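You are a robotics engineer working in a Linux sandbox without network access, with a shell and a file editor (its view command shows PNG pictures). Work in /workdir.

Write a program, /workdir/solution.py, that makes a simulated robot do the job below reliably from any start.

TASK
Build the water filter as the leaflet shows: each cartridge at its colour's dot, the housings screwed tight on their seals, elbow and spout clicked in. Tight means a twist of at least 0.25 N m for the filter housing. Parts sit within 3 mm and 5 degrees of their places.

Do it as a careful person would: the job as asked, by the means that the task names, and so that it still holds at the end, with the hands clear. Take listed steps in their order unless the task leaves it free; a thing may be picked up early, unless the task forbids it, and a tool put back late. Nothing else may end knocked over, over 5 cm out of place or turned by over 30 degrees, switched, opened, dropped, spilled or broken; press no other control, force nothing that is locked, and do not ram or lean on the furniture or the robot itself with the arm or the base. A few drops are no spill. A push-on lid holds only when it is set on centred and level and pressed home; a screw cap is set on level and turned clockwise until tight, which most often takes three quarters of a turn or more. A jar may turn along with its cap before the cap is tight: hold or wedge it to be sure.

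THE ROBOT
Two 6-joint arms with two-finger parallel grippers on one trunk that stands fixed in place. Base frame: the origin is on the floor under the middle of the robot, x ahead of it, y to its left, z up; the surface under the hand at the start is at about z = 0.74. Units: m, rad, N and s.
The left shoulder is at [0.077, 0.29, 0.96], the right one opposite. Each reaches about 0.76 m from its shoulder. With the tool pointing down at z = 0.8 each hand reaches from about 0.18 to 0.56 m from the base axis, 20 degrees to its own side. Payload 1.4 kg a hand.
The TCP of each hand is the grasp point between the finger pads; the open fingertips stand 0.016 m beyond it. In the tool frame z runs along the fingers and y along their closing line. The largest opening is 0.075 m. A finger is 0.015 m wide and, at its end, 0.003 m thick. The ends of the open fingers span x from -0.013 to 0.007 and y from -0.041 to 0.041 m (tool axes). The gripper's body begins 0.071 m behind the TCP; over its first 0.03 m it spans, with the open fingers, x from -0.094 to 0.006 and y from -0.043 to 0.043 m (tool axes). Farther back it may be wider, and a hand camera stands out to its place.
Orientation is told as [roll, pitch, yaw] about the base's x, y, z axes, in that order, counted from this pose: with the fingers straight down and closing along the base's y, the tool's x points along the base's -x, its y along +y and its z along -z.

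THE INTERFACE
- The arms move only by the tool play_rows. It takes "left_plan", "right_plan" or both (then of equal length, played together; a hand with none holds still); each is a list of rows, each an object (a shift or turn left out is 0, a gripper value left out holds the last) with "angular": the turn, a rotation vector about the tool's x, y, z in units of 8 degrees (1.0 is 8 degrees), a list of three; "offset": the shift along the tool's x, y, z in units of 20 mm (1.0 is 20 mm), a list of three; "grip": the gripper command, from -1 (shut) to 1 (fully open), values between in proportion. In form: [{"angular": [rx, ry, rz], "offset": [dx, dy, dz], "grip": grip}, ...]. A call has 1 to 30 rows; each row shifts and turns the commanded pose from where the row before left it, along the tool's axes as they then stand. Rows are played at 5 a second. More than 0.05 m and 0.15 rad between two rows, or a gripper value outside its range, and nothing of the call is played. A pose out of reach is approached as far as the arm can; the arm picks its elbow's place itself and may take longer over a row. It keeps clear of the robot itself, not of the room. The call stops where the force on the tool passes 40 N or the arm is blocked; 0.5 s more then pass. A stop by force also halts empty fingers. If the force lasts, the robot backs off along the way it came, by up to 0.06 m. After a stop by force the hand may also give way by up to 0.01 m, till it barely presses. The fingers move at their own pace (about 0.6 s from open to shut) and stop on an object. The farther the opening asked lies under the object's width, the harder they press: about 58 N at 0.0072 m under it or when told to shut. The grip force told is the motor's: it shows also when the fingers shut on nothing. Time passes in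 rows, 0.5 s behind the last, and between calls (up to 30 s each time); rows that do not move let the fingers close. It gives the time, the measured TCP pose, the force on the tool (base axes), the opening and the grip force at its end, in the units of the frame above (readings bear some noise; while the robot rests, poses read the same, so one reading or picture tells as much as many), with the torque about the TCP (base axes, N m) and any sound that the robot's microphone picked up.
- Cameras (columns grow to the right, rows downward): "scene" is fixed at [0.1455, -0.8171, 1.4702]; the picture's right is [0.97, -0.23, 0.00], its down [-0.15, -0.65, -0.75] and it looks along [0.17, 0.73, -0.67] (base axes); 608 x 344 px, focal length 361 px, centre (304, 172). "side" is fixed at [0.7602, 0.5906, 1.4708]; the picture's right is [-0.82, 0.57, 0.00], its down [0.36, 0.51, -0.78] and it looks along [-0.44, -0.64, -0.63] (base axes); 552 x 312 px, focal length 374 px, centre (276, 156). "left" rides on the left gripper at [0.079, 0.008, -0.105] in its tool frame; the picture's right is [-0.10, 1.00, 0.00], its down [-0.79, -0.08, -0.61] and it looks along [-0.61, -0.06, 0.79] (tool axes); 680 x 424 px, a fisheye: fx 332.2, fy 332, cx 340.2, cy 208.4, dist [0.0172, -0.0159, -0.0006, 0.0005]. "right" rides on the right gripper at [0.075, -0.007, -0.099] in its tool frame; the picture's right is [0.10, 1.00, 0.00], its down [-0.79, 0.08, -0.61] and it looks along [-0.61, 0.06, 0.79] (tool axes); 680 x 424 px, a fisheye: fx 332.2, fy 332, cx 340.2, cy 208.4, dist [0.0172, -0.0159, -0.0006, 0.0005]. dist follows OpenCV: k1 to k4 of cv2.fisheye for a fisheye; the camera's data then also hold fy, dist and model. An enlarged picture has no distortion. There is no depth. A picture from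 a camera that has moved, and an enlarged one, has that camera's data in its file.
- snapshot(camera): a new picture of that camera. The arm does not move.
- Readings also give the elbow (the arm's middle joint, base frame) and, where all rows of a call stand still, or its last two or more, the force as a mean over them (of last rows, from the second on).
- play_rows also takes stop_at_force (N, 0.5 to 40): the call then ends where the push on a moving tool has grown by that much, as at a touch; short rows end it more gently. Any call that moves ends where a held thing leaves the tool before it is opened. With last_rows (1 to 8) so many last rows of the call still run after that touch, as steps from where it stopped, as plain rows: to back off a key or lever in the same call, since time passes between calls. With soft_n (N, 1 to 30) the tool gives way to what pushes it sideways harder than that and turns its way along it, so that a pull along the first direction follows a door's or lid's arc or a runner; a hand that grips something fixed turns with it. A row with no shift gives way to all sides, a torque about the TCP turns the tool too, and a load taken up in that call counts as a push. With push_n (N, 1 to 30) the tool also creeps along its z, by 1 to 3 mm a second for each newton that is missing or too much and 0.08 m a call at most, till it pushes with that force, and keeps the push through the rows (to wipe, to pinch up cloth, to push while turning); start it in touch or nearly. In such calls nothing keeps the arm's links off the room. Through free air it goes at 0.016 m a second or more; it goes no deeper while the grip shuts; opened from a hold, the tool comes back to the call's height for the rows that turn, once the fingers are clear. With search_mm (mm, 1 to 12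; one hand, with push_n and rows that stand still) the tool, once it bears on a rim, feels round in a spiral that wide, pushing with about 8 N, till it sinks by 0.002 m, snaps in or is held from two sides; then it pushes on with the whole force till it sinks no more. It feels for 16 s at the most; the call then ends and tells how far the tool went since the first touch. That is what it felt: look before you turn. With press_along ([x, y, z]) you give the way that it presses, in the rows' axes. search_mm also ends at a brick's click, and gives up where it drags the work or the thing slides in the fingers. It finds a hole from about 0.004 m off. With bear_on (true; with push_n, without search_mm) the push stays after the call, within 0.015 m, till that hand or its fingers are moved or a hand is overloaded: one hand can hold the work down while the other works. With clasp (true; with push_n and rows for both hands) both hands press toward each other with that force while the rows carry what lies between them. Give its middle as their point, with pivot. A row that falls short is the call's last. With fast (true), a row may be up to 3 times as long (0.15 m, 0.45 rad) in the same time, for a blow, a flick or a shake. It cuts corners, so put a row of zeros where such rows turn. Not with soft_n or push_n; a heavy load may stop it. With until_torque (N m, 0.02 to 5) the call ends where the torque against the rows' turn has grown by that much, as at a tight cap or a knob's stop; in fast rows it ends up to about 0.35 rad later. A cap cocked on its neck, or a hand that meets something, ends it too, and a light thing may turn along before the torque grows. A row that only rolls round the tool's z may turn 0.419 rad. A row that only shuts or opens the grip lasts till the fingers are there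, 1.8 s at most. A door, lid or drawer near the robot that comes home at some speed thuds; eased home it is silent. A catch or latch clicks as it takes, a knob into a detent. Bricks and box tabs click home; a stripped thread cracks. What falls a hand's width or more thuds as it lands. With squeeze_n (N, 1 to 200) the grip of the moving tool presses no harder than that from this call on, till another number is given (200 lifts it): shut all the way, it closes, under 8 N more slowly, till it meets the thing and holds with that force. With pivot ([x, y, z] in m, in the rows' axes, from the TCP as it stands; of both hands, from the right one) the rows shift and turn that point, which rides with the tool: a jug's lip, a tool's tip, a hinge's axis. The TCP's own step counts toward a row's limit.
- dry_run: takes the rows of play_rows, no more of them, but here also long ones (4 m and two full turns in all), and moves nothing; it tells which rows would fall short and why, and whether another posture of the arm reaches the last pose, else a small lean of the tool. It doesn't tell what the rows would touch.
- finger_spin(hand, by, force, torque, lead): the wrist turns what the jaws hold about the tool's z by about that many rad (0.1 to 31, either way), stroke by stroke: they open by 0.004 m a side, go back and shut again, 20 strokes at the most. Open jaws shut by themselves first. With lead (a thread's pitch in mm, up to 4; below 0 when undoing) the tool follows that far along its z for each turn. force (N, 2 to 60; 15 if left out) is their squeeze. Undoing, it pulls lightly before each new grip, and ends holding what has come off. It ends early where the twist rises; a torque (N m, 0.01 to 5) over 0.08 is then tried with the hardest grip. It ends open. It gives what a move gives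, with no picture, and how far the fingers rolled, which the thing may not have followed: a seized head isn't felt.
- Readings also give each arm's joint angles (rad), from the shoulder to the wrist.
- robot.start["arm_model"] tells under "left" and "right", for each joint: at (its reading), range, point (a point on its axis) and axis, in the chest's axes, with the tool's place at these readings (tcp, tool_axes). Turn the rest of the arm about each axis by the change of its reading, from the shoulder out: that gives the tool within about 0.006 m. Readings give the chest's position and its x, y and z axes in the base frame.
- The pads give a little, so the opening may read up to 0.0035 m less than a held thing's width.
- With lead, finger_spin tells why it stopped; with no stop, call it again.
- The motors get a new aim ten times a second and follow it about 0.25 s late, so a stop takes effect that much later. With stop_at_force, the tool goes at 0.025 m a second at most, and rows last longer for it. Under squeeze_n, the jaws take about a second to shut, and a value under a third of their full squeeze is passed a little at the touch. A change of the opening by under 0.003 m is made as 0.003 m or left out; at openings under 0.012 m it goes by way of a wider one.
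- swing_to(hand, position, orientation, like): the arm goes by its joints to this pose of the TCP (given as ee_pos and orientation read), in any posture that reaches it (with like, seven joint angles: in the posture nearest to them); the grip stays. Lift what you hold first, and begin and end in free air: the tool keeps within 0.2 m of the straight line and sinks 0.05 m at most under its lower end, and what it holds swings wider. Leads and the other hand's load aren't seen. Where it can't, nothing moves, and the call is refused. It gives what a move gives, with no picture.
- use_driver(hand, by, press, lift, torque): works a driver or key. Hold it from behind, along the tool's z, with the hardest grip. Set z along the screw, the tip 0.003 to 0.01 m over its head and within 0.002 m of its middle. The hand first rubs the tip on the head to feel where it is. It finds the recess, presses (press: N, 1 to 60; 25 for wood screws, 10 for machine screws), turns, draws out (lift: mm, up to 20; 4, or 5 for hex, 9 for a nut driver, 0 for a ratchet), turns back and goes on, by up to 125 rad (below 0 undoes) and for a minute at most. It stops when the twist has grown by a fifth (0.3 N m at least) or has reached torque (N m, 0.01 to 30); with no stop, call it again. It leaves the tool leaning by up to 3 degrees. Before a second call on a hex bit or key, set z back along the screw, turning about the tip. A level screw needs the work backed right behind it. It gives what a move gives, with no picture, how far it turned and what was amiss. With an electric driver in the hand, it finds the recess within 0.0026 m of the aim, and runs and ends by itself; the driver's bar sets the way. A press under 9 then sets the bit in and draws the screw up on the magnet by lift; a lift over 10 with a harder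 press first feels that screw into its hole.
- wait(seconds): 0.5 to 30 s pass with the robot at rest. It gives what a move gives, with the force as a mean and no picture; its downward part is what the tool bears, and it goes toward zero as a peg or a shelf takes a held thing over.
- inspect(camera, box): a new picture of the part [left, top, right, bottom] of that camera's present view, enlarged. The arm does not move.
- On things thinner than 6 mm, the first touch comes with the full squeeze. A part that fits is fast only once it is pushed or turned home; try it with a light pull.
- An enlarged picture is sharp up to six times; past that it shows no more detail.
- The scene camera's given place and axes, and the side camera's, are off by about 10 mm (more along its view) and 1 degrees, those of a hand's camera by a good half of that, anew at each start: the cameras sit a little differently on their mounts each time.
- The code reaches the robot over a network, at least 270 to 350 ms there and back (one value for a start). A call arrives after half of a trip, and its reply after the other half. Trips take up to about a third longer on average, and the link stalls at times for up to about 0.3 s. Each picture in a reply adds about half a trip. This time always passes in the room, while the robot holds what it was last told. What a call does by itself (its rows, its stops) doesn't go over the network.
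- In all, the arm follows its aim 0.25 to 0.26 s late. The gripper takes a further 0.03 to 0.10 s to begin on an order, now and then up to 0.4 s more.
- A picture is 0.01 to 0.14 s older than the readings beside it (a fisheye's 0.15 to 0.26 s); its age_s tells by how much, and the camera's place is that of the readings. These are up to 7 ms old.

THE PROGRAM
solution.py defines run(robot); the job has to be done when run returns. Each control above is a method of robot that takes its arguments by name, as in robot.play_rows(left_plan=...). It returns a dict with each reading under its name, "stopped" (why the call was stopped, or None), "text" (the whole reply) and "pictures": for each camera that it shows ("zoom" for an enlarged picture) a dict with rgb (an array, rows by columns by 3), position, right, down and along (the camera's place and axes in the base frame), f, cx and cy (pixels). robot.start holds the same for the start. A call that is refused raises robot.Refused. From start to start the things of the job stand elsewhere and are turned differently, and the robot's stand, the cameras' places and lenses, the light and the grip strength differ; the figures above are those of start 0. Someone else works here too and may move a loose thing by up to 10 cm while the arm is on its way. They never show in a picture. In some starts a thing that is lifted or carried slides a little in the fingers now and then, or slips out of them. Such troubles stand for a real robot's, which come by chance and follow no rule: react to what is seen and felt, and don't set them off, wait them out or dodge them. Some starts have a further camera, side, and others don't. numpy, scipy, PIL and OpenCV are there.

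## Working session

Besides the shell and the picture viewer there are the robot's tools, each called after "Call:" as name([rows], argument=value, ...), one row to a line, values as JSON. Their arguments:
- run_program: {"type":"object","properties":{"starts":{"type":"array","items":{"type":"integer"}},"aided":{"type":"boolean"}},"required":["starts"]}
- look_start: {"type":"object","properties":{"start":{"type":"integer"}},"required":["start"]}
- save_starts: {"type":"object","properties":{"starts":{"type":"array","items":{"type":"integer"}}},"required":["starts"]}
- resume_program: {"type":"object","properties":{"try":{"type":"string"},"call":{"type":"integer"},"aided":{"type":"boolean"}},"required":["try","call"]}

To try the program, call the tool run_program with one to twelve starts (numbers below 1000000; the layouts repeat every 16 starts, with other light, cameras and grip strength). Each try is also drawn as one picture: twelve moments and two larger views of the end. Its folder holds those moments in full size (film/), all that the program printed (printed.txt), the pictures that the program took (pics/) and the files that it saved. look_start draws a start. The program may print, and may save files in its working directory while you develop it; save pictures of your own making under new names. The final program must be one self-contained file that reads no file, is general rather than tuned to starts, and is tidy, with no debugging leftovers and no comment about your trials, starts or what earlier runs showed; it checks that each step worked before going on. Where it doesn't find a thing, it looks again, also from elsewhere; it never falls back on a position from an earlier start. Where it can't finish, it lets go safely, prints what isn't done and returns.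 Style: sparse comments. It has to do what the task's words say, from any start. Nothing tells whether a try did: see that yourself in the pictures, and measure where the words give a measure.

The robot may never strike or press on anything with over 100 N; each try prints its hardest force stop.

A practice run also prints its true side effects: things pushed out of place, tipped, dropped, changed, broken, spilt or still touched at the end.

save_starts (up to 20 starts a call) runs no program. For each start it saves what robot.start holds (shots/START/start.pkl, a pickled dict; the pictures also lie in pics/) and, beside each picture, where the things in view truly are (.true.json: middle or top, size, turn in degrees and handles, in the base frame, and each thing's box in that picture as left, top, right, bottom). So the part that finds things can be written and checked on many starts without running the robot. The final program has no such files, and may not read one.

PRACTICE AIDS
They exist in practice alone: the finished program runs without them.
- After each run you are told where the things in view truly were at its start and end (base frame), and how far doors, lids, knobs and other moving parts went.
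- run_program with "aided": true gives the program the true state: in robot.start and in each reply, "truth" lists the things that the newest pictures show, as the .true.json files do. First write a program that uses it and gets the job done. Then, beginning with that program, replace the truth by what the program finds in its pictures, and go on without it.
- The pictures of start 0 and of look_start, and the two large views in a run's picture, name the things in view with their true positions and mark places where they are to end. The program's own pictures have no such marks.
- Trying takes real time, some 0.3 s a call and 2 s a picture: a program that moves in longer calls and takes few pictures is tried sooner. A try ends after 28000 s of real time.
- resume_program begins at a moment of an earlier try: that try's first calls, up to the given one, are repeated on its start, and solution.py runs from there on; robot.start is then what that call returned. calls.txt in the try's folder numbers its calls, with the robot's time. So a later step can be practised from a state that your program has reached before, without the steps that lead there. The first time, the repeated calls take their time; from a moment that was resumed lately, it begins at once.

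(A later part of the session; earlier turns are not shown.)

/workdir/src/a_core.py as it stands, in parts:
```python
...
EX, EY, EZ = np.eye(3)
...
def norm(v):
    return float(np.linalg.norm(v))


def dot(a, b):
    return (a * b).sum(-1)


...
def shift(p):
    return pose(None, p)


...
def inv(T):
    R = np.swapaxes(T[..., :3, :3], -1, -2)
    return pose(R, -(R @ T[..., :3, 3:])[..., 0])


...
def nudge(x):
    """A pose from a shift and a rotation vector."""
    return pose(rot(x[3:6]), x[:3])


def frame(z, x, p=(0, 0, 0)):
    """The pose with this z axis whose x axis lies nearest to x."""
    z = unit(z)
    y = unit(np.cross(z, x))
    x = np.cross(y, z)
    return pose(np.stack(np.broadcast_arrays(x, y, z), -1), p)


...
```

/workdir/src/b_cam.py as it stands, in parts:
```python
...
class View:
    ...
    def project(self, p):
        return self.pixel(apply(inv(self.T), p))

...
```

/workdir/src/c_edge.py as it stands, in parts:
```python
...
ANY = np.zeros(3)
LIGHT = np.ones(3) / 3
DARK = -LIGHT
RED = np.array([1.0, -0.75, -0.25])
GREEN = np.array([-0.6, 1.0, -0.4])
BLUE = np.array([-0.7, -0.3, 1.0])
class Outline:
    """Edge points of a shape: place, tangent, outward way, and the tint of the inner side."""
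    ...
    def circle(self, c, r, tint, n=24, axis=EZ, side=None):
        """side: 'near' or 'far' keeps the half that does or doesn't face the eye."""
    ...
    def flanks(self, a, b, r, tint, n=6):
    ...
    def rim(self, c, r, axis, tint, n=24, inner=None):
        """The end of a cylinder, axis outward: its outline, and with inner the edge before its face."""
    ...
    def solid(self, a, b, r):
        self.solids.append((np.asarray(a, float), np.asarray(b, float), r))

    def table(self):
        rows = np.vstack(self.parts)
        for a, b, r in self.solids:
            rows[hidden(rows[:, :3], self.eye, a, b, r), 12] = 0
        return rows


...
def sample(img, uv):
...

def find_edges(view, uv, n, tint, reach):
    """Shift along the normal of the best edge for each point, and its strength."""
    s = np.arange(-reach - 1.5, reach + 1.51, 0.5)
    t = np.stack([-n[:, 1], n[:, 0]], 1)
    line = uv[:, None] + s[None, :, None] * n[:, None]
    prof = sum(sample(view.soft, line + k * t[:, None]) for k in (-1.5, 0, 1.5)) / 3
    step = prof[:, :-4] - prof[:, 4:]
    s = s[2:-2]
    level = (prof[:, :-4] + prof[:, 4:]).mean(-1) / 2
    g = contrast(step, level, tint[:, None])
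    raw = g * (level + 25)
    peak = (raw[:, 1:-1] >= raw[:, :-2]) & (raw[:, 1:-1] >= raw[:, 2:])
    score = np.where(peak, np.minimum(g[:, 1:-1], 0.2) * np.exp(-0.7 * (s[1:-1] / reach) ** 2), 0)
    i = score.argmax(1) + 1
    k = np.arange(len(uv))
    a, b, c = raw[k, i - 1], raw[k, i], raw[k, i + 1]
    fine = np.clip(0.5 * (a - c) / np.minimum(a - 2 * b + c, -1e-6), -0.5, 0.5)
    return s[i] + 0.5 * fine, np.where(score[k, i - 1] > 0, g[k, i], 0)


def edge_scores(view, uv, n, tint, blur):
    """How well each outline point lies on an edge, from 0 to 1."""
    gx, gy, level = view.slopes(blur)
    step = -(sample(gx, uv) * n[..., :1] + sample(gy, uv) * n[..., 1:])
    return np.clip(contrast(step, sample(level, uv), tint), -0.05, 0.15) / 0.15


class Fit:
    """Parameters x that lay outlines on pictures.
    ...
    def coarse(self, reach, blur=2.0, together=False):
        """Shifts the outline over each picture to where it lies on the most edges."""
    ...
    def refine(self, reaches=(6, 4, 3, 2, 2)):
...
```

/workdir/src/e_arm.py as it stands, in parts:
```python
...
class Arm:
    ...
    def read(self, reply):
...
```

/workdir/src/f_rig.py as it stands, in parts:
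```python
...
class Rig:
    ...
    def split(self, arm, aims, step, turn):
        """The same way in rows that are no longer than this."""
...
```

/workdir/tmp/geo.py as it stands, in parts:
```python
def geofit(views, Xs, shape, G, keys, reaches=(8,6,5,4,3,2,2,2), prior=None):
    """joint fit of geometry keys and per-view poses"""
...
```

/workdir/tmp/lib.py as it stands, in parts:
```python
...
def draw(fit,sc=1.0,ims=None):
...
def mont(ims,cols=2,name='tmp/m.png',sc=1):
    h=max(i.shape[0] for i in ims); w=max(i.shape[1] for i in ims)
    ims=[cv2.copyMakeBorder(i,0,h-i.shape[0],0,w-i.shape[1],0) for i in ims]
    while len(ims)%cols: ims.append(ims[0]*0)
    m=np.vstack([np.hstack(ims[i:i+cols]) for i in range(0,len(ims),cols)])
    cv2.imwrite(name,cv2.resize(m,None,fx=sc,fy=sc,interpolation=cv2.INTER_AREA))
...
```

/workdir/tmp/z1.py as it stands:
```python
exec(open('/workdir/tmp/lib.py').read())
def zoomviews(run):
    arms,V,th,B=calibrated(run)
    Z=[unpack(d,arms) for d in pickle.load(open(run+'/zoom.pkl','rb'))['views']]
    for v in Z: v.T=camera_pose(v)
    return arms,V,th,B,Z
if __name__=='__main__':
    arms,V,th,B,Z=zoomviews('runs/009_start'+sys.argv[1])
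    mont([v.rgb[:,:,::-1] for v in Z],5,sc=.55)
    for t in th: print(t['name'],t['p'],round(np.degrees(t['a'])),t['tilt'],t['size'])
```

View /workdir/tmp/m.png

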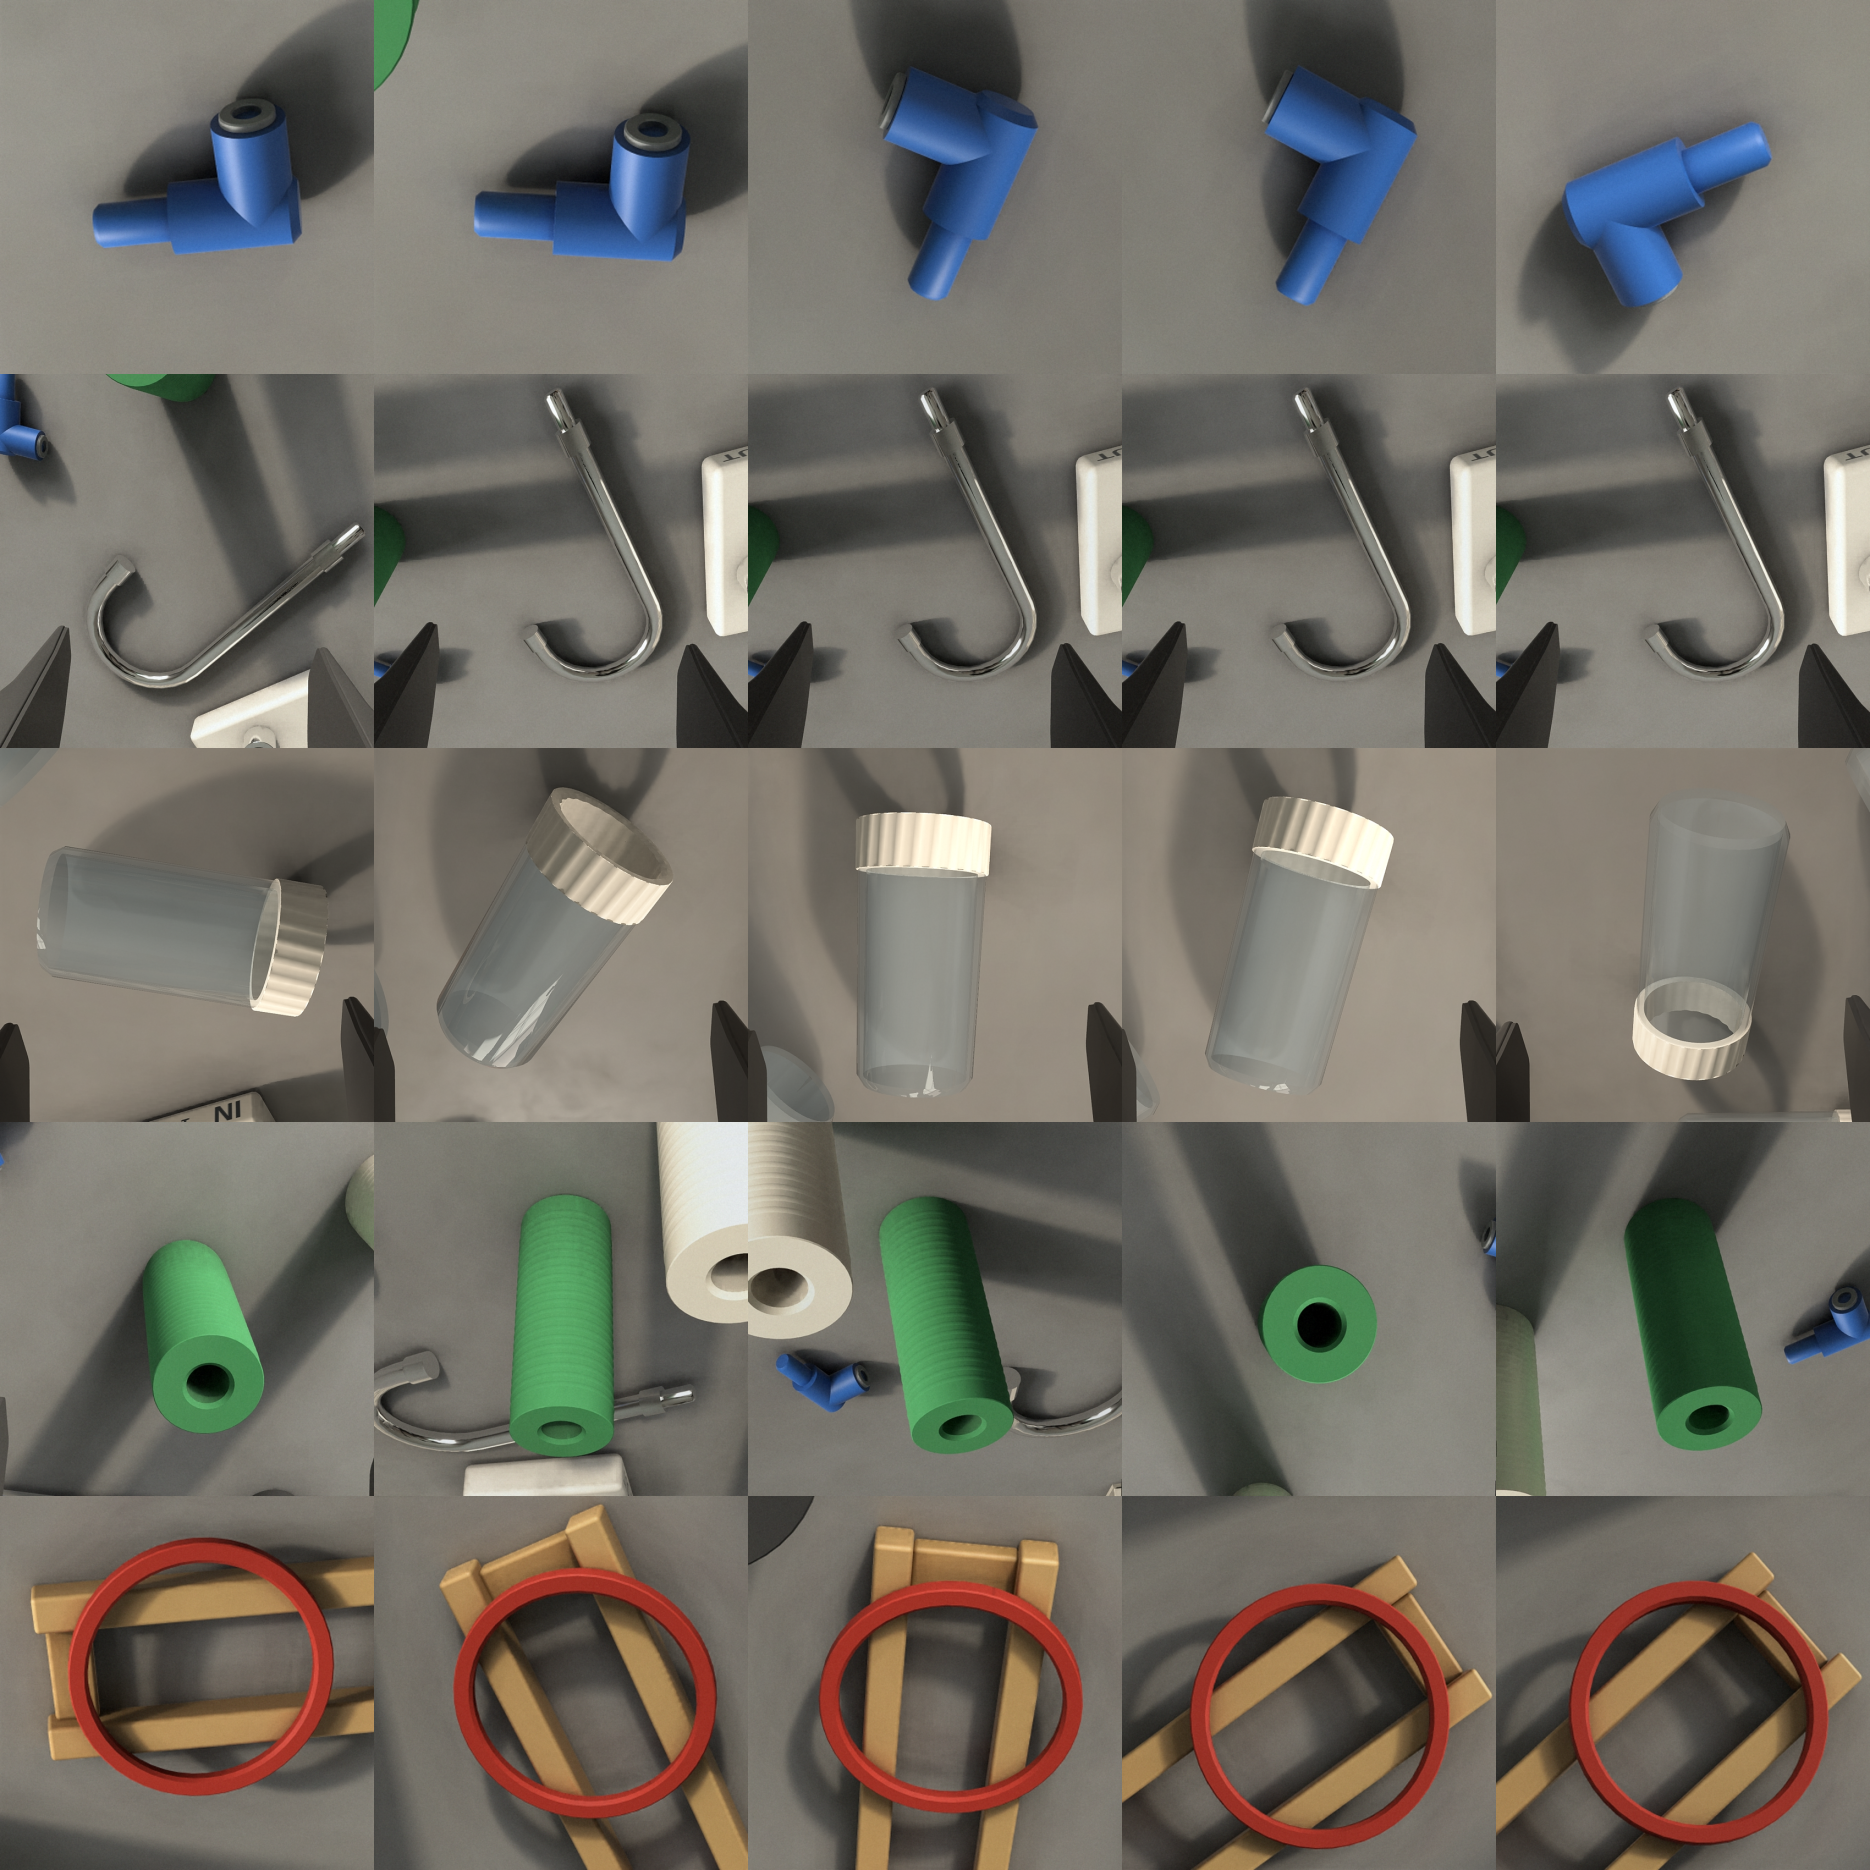

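```bash
cd /workdir && cat > tmp/g7.py <<'E'
exec(open('/workdir/tmp/z1.py').read().split("if __name__")[0])
exec(open('/workdir/tmp/geo.py').read())
RED=np.array([.8,-1.3,.5])
def seal(eye,G):
    o=Outline(eye); h=G['h']; c=G['c']
    o.rim(EZ*(h-c),G['ro'],EZ,RED,48); o.rim(EZ*c,G['ro'],-EZ,RED,48)
    for z,side in((h-c,'near'),(c,'far')):
        o.circle(EZ*z,G['ri'],RED,48,EZ,side); o.parts[-1][:,6:9]*=-1
    return o.table()
def cart(eye,G):
    o=Outline(eye); r,h=G['r'],G['h']
    o.rim(EZ*h,r,EZ,GREEN,32,ANY); o.rim(0*EZ,r,-EZ,GREEN,32,ANY); o.flanks(0*EZ,EZ*h,r,GREEN,16)
    o.circle(EZ*h,G['rc'],ANY,24); o.circle(EZ*(h-G['dc']),G['rh'],ANY,24,EZ,'far')
    return o.table()
def hous(eye,G):
    o=Outline(eye); rc,hc,rb,h=G['rc'],G['hc'],G['rb'],G['h']
    o.rim(0*EZ,rc,-EZ,ANY,40,ANY); o.rim(EZ*hc,rc,EZ,LIGHT,40); o.flanks(0*EZ,EZ*hc,rc,ANY,4)
    o.flanks(EZ*hc,EZ*G['hb'],rb,ANY,16); o.rim(EZ*G['hb'],rb,EZ,ANY,32); o.rim(EZ*h,G['rt'],EZ,ANY,32)
    o.circle(0*EZ,G['ri'],ANY,32); o.parts[-1][:,12]*=eye[2]<-.03
    o.solid(0*EZ+.001,EZ*hc,rc-.002)
    return o.table()
def elbow(eye,G):
    o=Outline(eye); rs,ls,rb,h,zb,lb=(G[k] for k in('rs','ls','rb','h','zb','lb'))
    o.rim(0*EZ,G['rt'],-EZ,BLUE,12); o.flanks(EZ*.0015,EZ*ls,rs,BLUE,8); o.rim(EZ*ls,rb,-EZ,BLUE,20); o.flanks(EZ*ls,EZ*(h-.001),rb,BLUE,12); o.rim(EZ*h,G['rt2'],EZ,BLUE,20)
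    b=EZ*zb; o.flanks(b+EX*.004,b+EX*lb,G['rr'],BLUE,8); o.rim(b+EX*lb,G['rr'],EX,BLUE,20)
    o.solid(EZ*.001,EZ*ls,rs-.0003); o.solid(EZ*ls,EZ*(h-.001),rb-.0003); o.solid(b,b+EX*lb,G['rr']-.0003); o.solid(b,b+EX*(lb+.002),.006)
    return o.table()
def spout(eye,G):
    o=Outline(eye); rs,ls,rb,lb,rt,zt,R=(G[k] for k in('rs','ls','rb','lb','rt','zt','R'))
    o.rim(0*EZ,rs-.0008,-EZ,ANY,8); o.flanks(EZ*.0015,EZ*ls,rs,ANY,6); o.rim(EZ*ls,rb,-EZ,ANY,14); o.flanks(EZ*ls,EZ*lb,rb,ANY,4); o.rim(EZ*lb,rb,EZ,ANY,14)
    o.flanks(EZ*lb,EZ*zt,rt,ANY,24)
    a=np.linspace(0,np.pi,25); P=np.stack([R-R*np.cos(a),0*a,zt+R*np.sin(a)],1)
    for p,q in zip(P[:-1],P[1:]): o.flanks(p,q,rt,ANY,1)
    n=EX*2*R; o.flanks(n+EZ*zt,n+EZ*G['zn'],rt,ANY,2); o.flanks(n+EZ*G['zn'],n+EZ*G['ze'],G['rn'],ANY,3); o.rim(n+EZ*G['ze'],G['rn'],-EZ,ANY,14)
    o.solid(EZ*.001,EZ*ls,rs-.0003); o.solid(EZ*ls,EZ*lb,rb-.0003); o.solid(EZ*lb,EZ*zt,rt-.0003)
    return o.table()
mm=lambda **k:{a:b/1000 for a,b in k.items()}
def lying(p,a,centre,up):  # a: yaw of local x
    x=np.array([np.cos(a),np.sin(a),0]); z=np.cross(x,EZ*up); T=frame(z,x); T[:3,3]=p-T[:3,:3]@centre; return T
S={'red seal':(seal,mm(ro=28.5,ri=24.5,h=4,c=.3),['ro','ri']),
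 'green filter cartridge':(cart,mm(r=18.5,h=98,rc=8.5,rh=7.2,dc=1.3),['r','rc','rh']),
 'filter housing':(hous,mm(rc=29,hc=22,rb=26.5,h=117,hb=112,rt=22,ri=24.5),['hc','rb','hb','rt','ri','rc']),
 'blue inlet elbow':(elbow,mm(rs=5,rt=4,ls=17,rb=7.5,h=46,rt2=6.5,zb=37,lb=22,rr=8),['rs','rt','ls','rb','rt2','zb','lb','rr']),
 'swan-neck spout':(spout,mm(rs=5,ls=17,rb=7.5,lb=30,rt=5.5,zt=143,R=42,zn=135,ze=125,rn=7),['rs','ls','rb','lb','rt','zt','R','zn','ze','rn'])}
name=[k for k in S if sys.argv[1] in k][0]; shape,G,keys=S[name]; VV=[];XX=[]
for run in('21','23'):
    arms,V,th,B,Z=zoomviews('runs/009_start'+run); Z=[v for v in Z if v.tag==name]
    ts=[t for t in th if t['name']==name]; t=min(ts,key=lambda t:sum(norm(v.project(t['p'])-v.c*0-340) for v in Z))
    if 'seal' in name or 'cart' in name: C=[shift(t['p']-EZ*t['size'][2]/2)]
    elif 'hous' in name: C=[lying(t['p'],t['a']+d,EZ*.0585,1) for d in np.arange(4)*np.pi/2]
    else: C=[lying(t['p'],t['a']+d,np.array([t['size'][0]/2-.0077,0,t['size'][2]/2]),u) for d in np.arange(4)*np.pi/2 for u in(1,-1)]
    F=[]
    for T in C:
        f=Fit([(v,lambda e:shape(e,G),lambda x,v=v,T=T:inv(v.T)@T@nudge(x)) for v in Z],[.005]*3+[.05]*3).coarse(8).refine((8,6,4,3,2)); F.append((f.share,T@nudge(f.x)))
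    sh,T=max(F,key=lambda f:f[0]); print(run,np.round([f[0] for f in F],2),T[:3].round(4),t)
    VV+=Z; XX+=[inv(v.T)@T for v in Z]
G,XX=geofit(VV,XX,shape,G,keys)
f=Fit([(v,lambda e:shape(e,G),lambda x,X=X:X) for v,X in zip(VV,XX)],[1.])
mont([draw(f)[i] for i in(0,1,3,5,7,9)],3)
E
for k in seal cart elbow spout hous; do python tmp/g7.py $k; cp tmp/m.png tmp/m_$k.png; done
```

```text
21 [0.29] [[ 1.      0.      0.0031  0.3073]
 [ 0.0001  0.9993 -0.0367 -0.1629]
 [-0.0031  0.0367  0.9993  0.7484]] {'name': 'red seal', 'centre': [0.312, -0.165, 0.751], 'size': [0.057, 0.057, 0.004], 'yaw': -94.0, 'tilt': 0, 'foot_top_z': [0.749, 0.753], 'p': array([ 0.3069, -0.1621,  0.751 ]), 'a': np.float64(-1.640950239994116)}
23 [0.38] [[ 0.9985 -0.0018  0.0542  0.3157]
 [-0.0017  0.9979  0.0647 -0.131 ]
 [-0.0542 -0.0647  0.9964  0.75  ]] {'name': 'red seal', 'centre': [0.318, -0.13, 0.751], 'size': [0.057, 0.057, 0.004], 'yaw': -90.0, 'tilt': 0, 'foot_top_z': [0.749, 0.753], 'p': array([ 0.3154, -0.1303,  0.751 ]), 'a': np.float64(-1.5753942527747051)}
0.784 {'ro': np.float64(29.28), 'ri': np.float64(25.17), 'h': 4.0, 'c': 0.3}
21 [0.24] [[ 0.9996  0.      0.0278  0.4193]
 [-0.      1.      0.0005 -0.3881]
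 [-0.0278 -0.0005  0.9996  0.7402]] {'name': 'green filter cartridge', 'centre': [0.424, -0.388, 0.789], 'size': [0.037, 0.037, 0.098], 'yaw': 95.0, 'tilt': 0, 'foot_top_z': [0.74, 0.838], 'p': array([ 0.4188, -0.3852,  0.789 ]), 'a': np.float64(1.657722046275167)}
23 [0.48] [[ 1.     -0.      0.008   0.2862]
 [-0.0001  1.      0.0085 -0.4911]
 [-0.008  -0.0085  0.9999  0.7406]] {'name': 'green filter cartridge', 'centre': [0.289, -0.489, 0.789], 'size': [0.037, 0.037, 0.098], 'yaw': 156.0, 'tilt': 0, 'foot_top_z': [0.74, 0.838], 'p': array([ 0.2848, -0.4892,  0.789 ]), 'a': np.float64(2.7181157071313455)}
0.829 {'r': np.float64(19.47), 'h': 98.0, 'rc': np.float64(9.12), 'rh': np.float64(7.42), 'dc': 1.3}
21 [0.06 0.07 0.1  0.01 0.3  0.09 0.03 0.09] [[-0.5049 -0.0028  0.8632  0.4885]
 [ 0.8631 -0.0096  0.5049 -0.4575]
 [ 0.0068  1.      0.0073  0.7492]] {'name': 'blue inlet elbow', 'centre': [0.506, -0.441, 0.748], 'size': [0.032, 0.016, 0.046], 'yaw': -59.0, 'tilt': 90, 'foot_top_z': [0.74, 0.756], 'p': array([ 0.5008, -0.4382,  0.748 ]), 'a': np.float64(-1.0300850017961007)}
23 [0.08 0.09 0.06 0.02 0.24 0.07 0.02 0.09] [[-0.5587  0.0002  0.8294  0.5379]
 [ 0.8294  0.0096  0.5586 -0.4463]
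 [-0.0078  1.     -0.0055  0.7444]] {'name': 'blue inlet elbow', 'centre': [0.555, -0.424, 0.748], 'size': [0.032, 0.016, 0.046], 'yaw': -56.0, 'tilt': 90, 'foot_top_z': [0.74, 0.756], 'p': array([ 0.5511, -0.4254,  0.748 ]), 'a': np.float64(-0.9819823070966331)}
0.912 {'rs': np.float64(4.96), 'rt': np.float64(3.82), 'ls': np.float64(17.59), 'rb': np.float64(7.97), 'h': 46.0, 'rt2': np.float64(6.01), 'zb': np.float64(37.02), 'lb': np.float64(21.93), 'rr': np.float64(8.0)}
21 [0.38 0.61 0.09 0.09 0.32 0.18 0.08 0.13] [[-0.0073 -0.0149  0.9999  0.4042]
 [-0.9999  0.0097 -0.0071 -0.2536]
 [-0.0096 -0.9998 -0.015   0.7507]] {'name': 'swan-neck spout', 'centre': [0.505, -0.299, 0.747], 'size': [0.099, 0.015, 0.189], 'yaw': -91.0, 'tilt': 91, 'foot_top_z': [0.738, 0.757], 'p': array([ 0.4999, -0.2962,  0.747 ]), 'a': np.float64(-1.588590362434286)}
23 [0.22 0.47 0.06 0.06 0.26 0.15 0.06 0.03] [[ 0.1024 -0.013   0.9947  0.367 ]
 [-0.9946 -0.0199  0.1021 -0.2828]
 [ 0.0184 -0.9997 -0.015   0.7443]] {'name': 'swan-neck spout', 'centre': [0.468, -0.314, 0.747], 'size': [0.099, 0.015, 0.189], 'yaw': -84.0, 'tilt': 91, 'foot_top_z': [0.738, 0.757], 'p': array([ 0.4646, -0.315 ,  0.747 ]), 'a': np.float64(-1.4706744976550454)}
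0.592 {'rs': np.float64(4.32), 'ls': np.float64(17.1), 'rb': np.float64(7.0), 'lb': np.float64(29.52), 'rt': np.float64(5.5), 'zt': np.float64(142.04), 'R': np.float64(42.07), 'zn': np.float64(135.0), 'ze': np.float64(120.97), 'rn': np.float64(6.89)}
21 [0.03 0.29 0.03 0.26] [[ 0.645  -0.0128 -0.7641  0.4815]
 [-0.7642 -0.0107 -0.6449  0.2286]
 [ 0.      0.9999 -0.0167  0.7697]] {'name': 'filter housing', 'centre': [0.444, 0.188, 0.769], 'size': [0.058, 0.058, 0.117], 'yaw': -140.0, 'tilt': 91, 'foot_top_z': [0.739, 0.798], 'p': array([0.439 , 0.1908, 0.769 ]), 'a': np.float64(-2.4438016959115076)}
23 [0.02 0.31 0.02 0.2 ] [[ 0.658  -0.0289 -0.7525  0.5224]
 [-0.7531 -0.0251 -0.6575  0.2508]
 [ 0.0002  0.9993 -0.0383  0.7694]] {'name': 'filter housing', 'centre': [0.48, 0.213, 0.769], 'size': [0.058, 0.058, 0.117], 'yaw': -139.0, 'tilt': 91, 'foot_top_z': [0.739, 0.798], 'p': array([0.479 , 0.2119, 0.769 ]), 'a': np.float64(-2.4306055862519265)}
0.456 {'rc': np.float64(29.43), 'hc': np.float64(19.99), 'rb': np.float64(26.72), 'h': 117.0, 'hb': np.float64(112.4), 'rt': np.float64(22.89), 'ri': np.float64(26.41)}
```

View /workdir/tmp/m_hous.png

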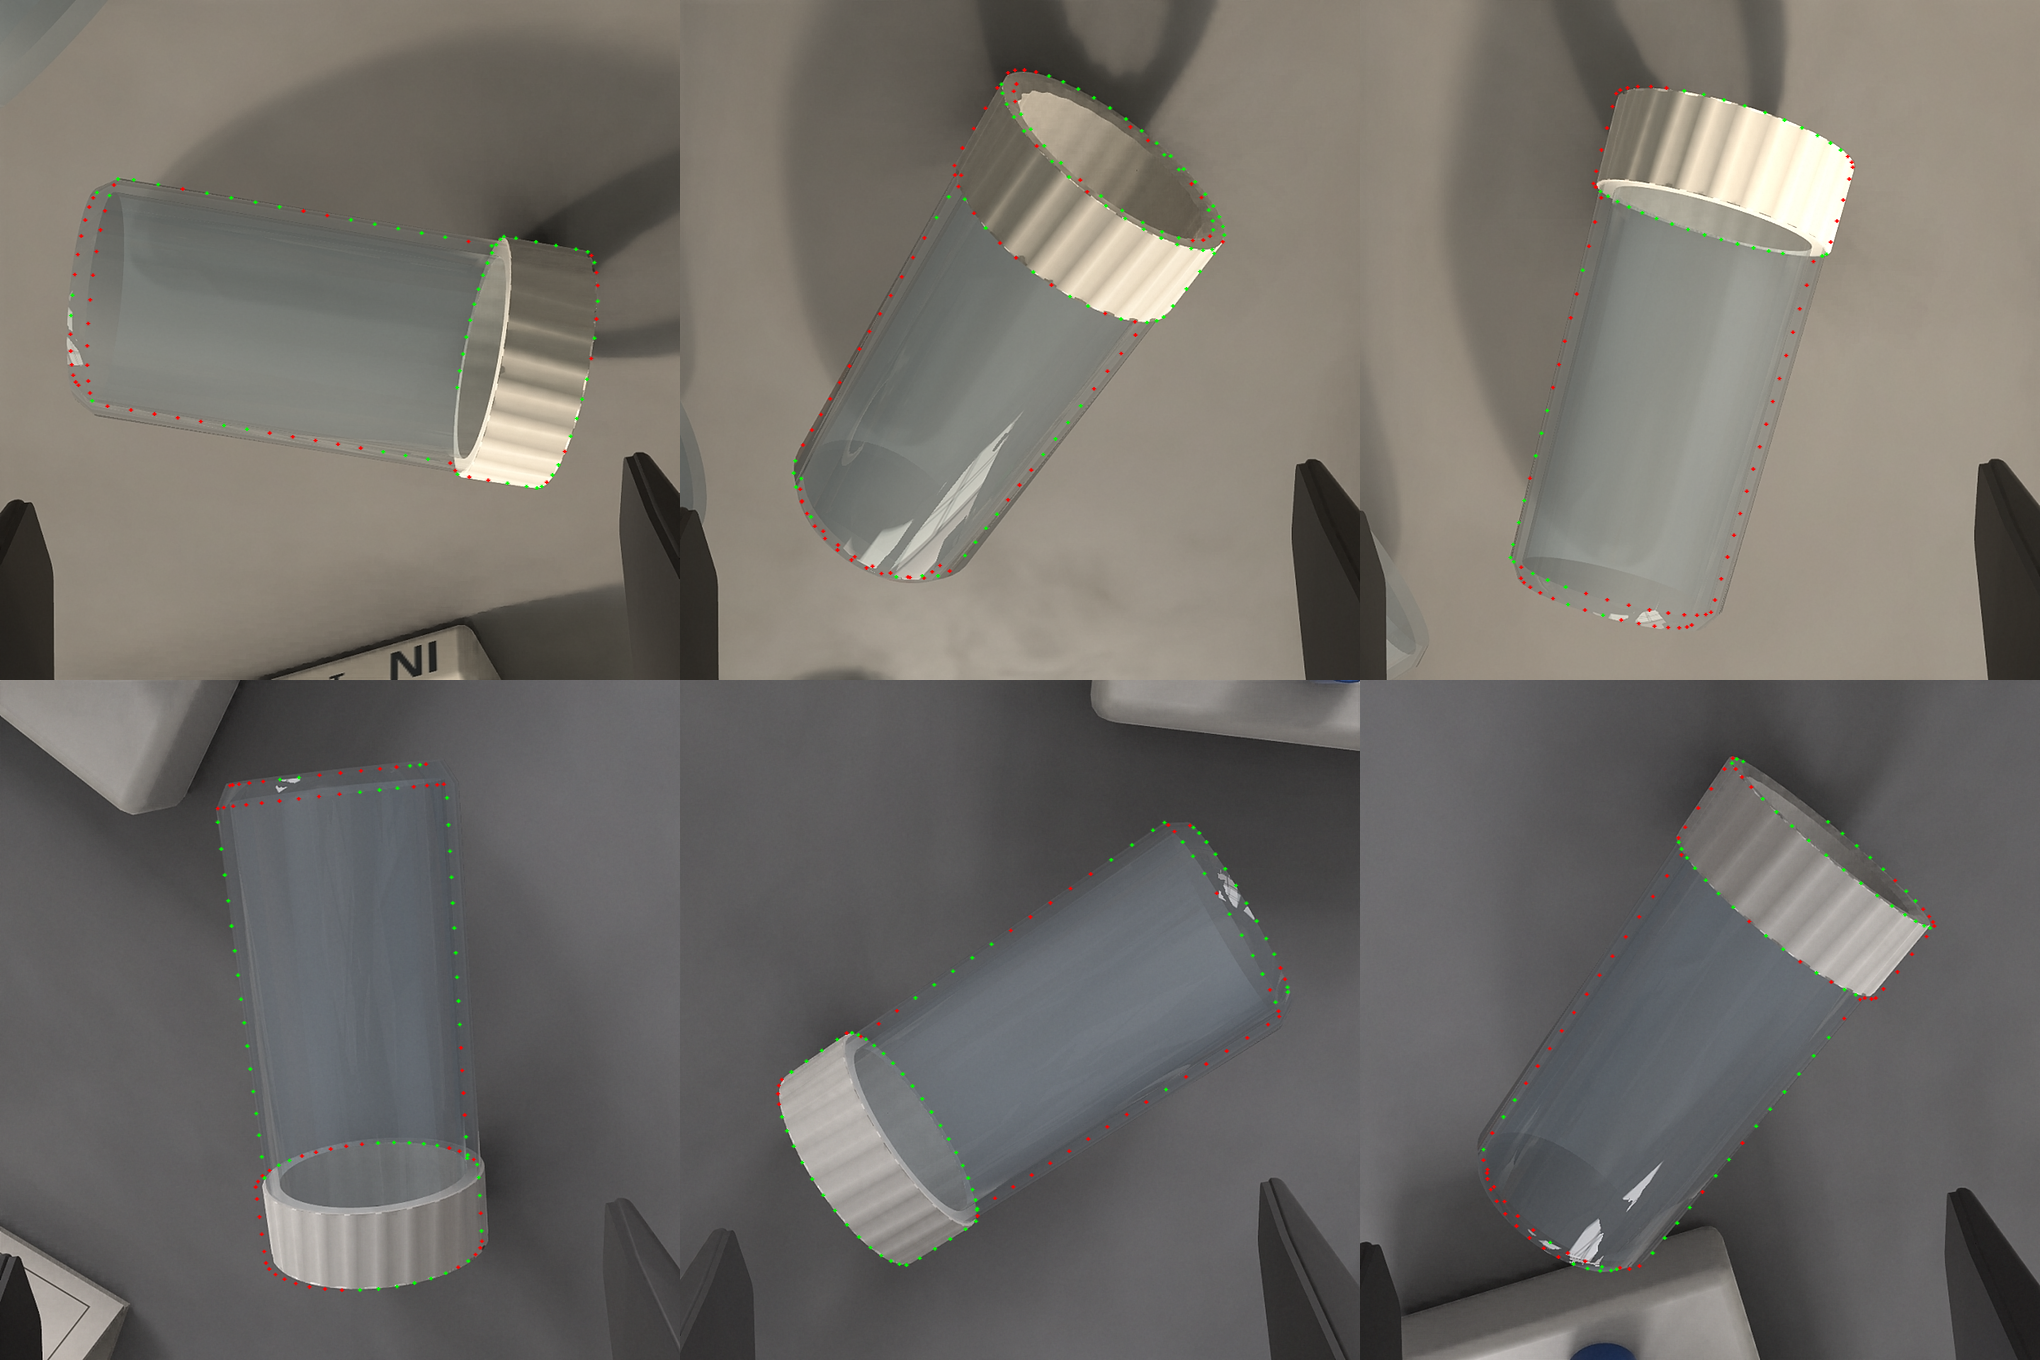

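View /workdir/tmp/m_spout.png

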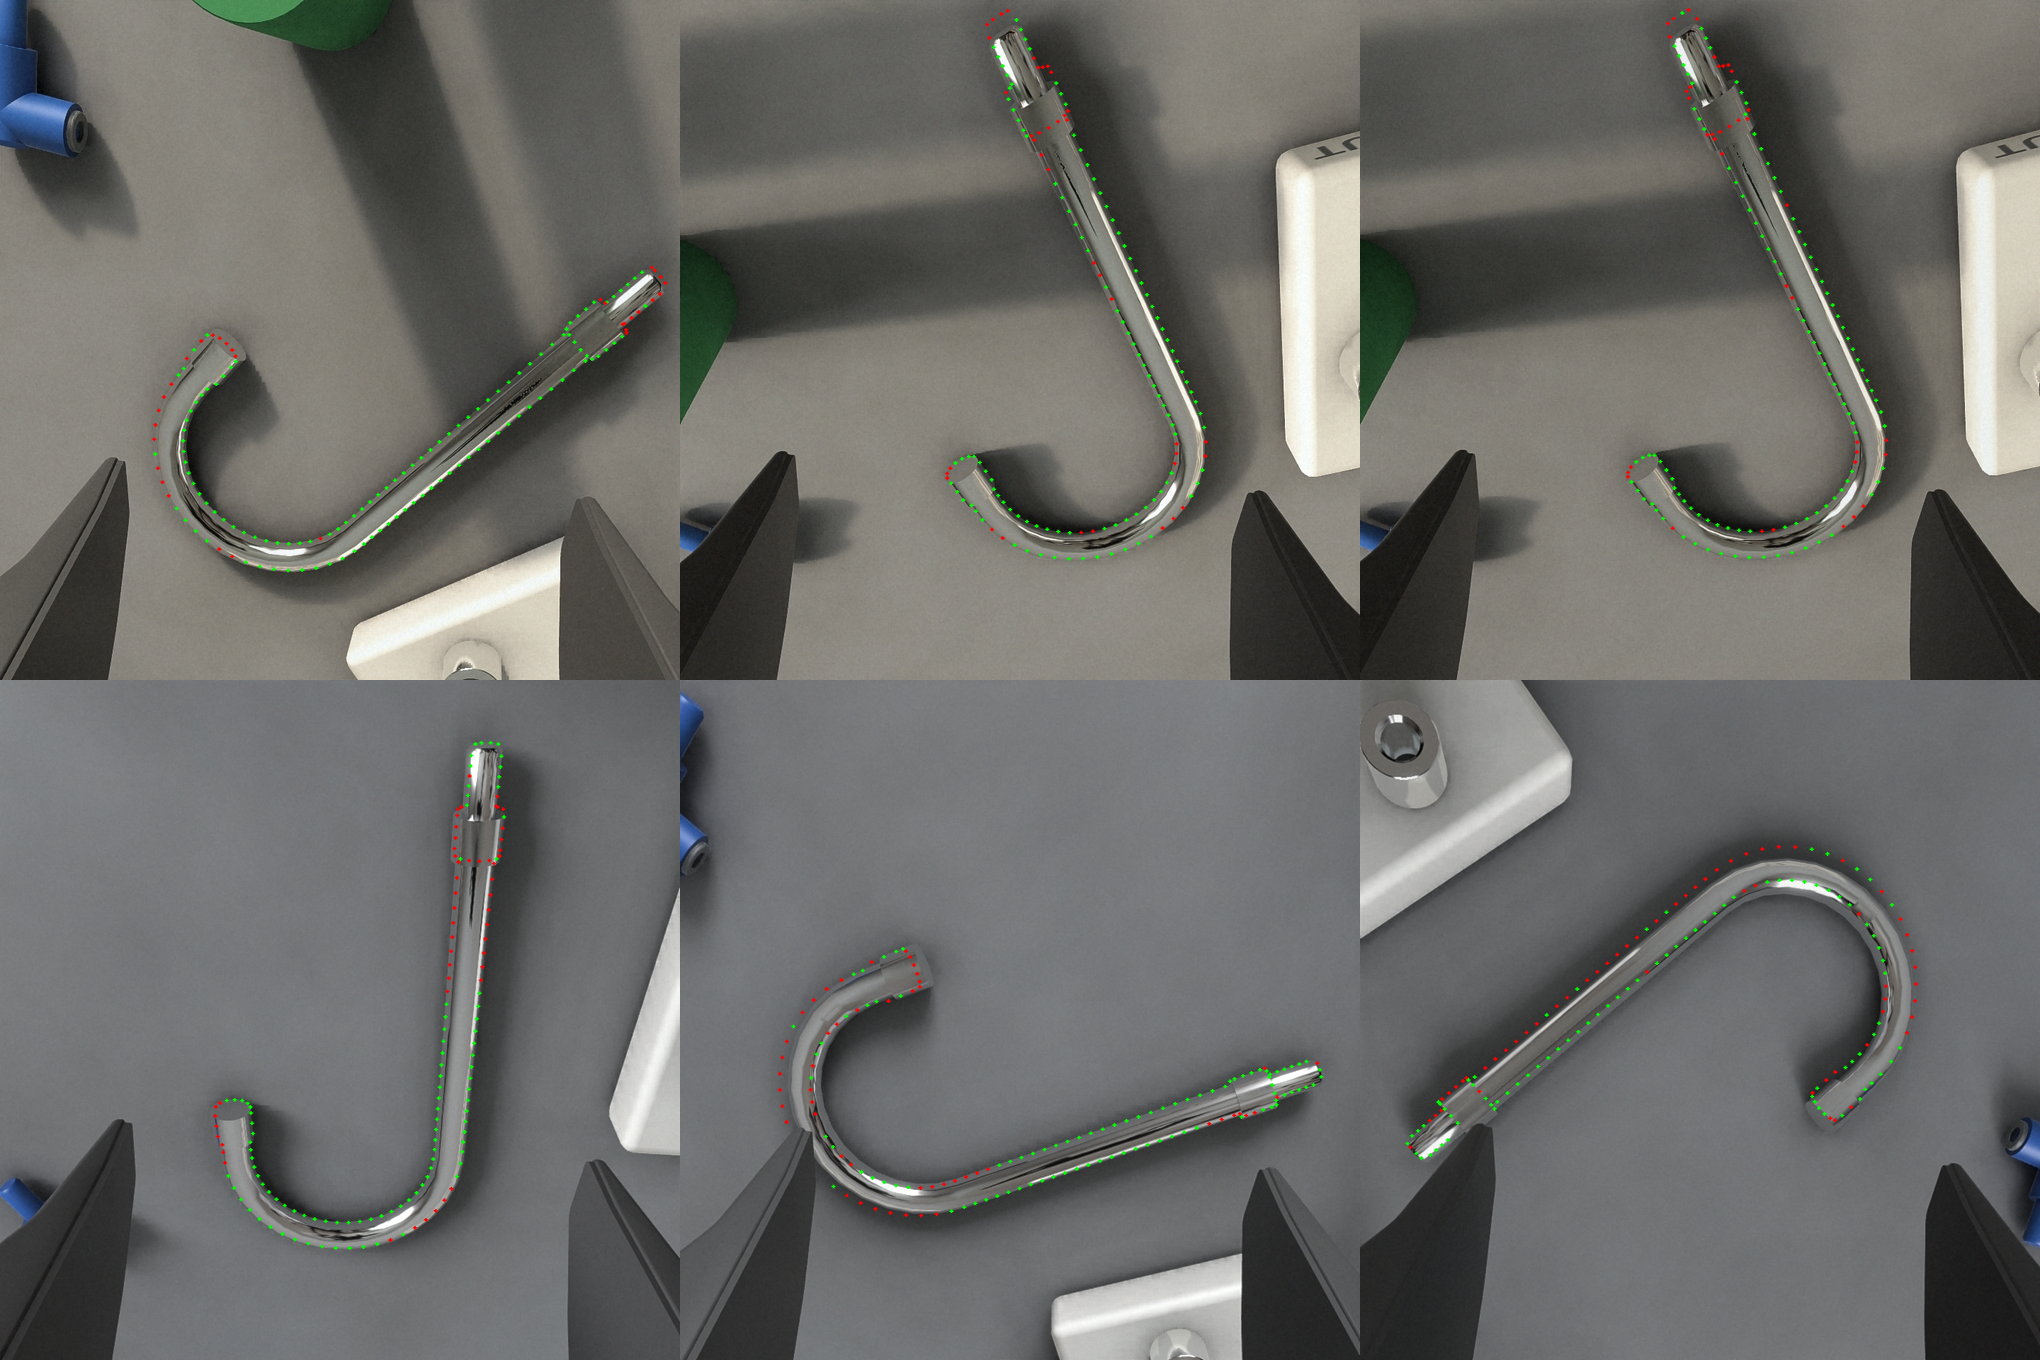

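```bash
cd /workdir && python - <<'E'
import re
s=open('src/c_edge.py').read()
s=s.replace("RED = np.array([1.0, -0.75, -0.25])","RED = np.array([0.8, -1.3, 0.5])")
old=s[s.index("def find_edges"):s.index("def edge_scores")]
new='''def edge_profiles(view, uv, n, tint, reach):
    """Shifts along each point's normal, the sharp colour step at each, and the brightness there."""
    s = np.arange(-2 * int(reach) - 12, 2 * int(reach) + 13) / 2
    t = np.stack([-n[:, 1], n[:, 0]], 1)
    line = uv[:, None] + s[None, :, None] * n[:, None]
    along = (-1.5, 0, 1.5) if view.zoom < 2 else (-3, -1.5, 0, 1.5, 3)
    prof = sum(sample(view.soft, line + k * t[:, None]) for k in along) / len(along)
    step = prof[:, :-4] - prof[:, 4:]
    step = 1.6 * (step - gaussian_filter1d(step, 5, axis=1, mode='nearest'))[:, 8:-8]
    strength = np.where(np.abs(tint).sum(-1, keepdims=True) == 0, np.sqrt((step * step).mean(-1)),
                        dot(step, tint[:, None]))
    return s[10:-10], strength, (prof[:, 10:-10]).mean(-1) + 25


def find_edges(view, uv, n, tint, reach):
    """Shift along the normal of the best edge for each point, and its strength."""
    s, raw, level = edge_profiles(view, uv, n, tint, reach)
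    g = raw / level
    peak = (raw[:, 1:-1] >= raw[:, :-2]) & (raw[:, 1:-1] >= raw[:, 2:])
    score = np.where(peak, np.minimum(g[:, 1:-1], 0.2) * np.exp(-0.7 * (s[1:-1] / reach) ** 2), 0)
    i = score.argmax(1) + 1
    k = np.arange(len(uv))
    a, b, c = raw[k, i - 1], raw[k, i], raw[k, i + 1]
    fine = np.clip(0.5 * (a - c) / np.minimum(a - 2 * b + c, -1e-6), -0.5, 0.5)
    return s[i] + 0.5 * fine, np.where(score[k, i - 1] > 0, g[k, i], 0)


'''
open('tmp/c_edge_old.py','w').write(s)
E
cat > tmp/p1.py <<'E'
exec(open('/workdir/tmp/z1.py').read().split("if __name__")[0])
ims=[]
for run in('21','23'):
    arms,V,th,B,Z=zoomviews('runs/009_start'+run)
    for k in (5,10):
        v=Z[k+(run=='23')]; L=np.log(v.soft+25)
        g=np.zeros(L.shape[:2])
        gx,gy=(cv2.Sobel(L,cv2.CV_32F,a,1-a,scale=.25) for a in(1,0))
        gx-=cv2.GaussianBlur(gx,(0,0),2.5); gy-=cv2.GaussianBlur(gy,(0,0),2.5)
        g=np.sqrt((gx*gx+gy*gy).mean(2)); print(np.median(g),v.zoom)
        ims.append(cv2.cvtColor((255*g/(g+.02)).astype(np.uint8),cv2.COLOR_GRAY2BGR))
mont(ims,2)
E
python tmp/p1.py
```

```text
0.012867194 2.447590361445783
0.0044033504 3.3683734939759034
0.0091181565 2.4102409638554216
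0.007287206 3.3933734939759033
```

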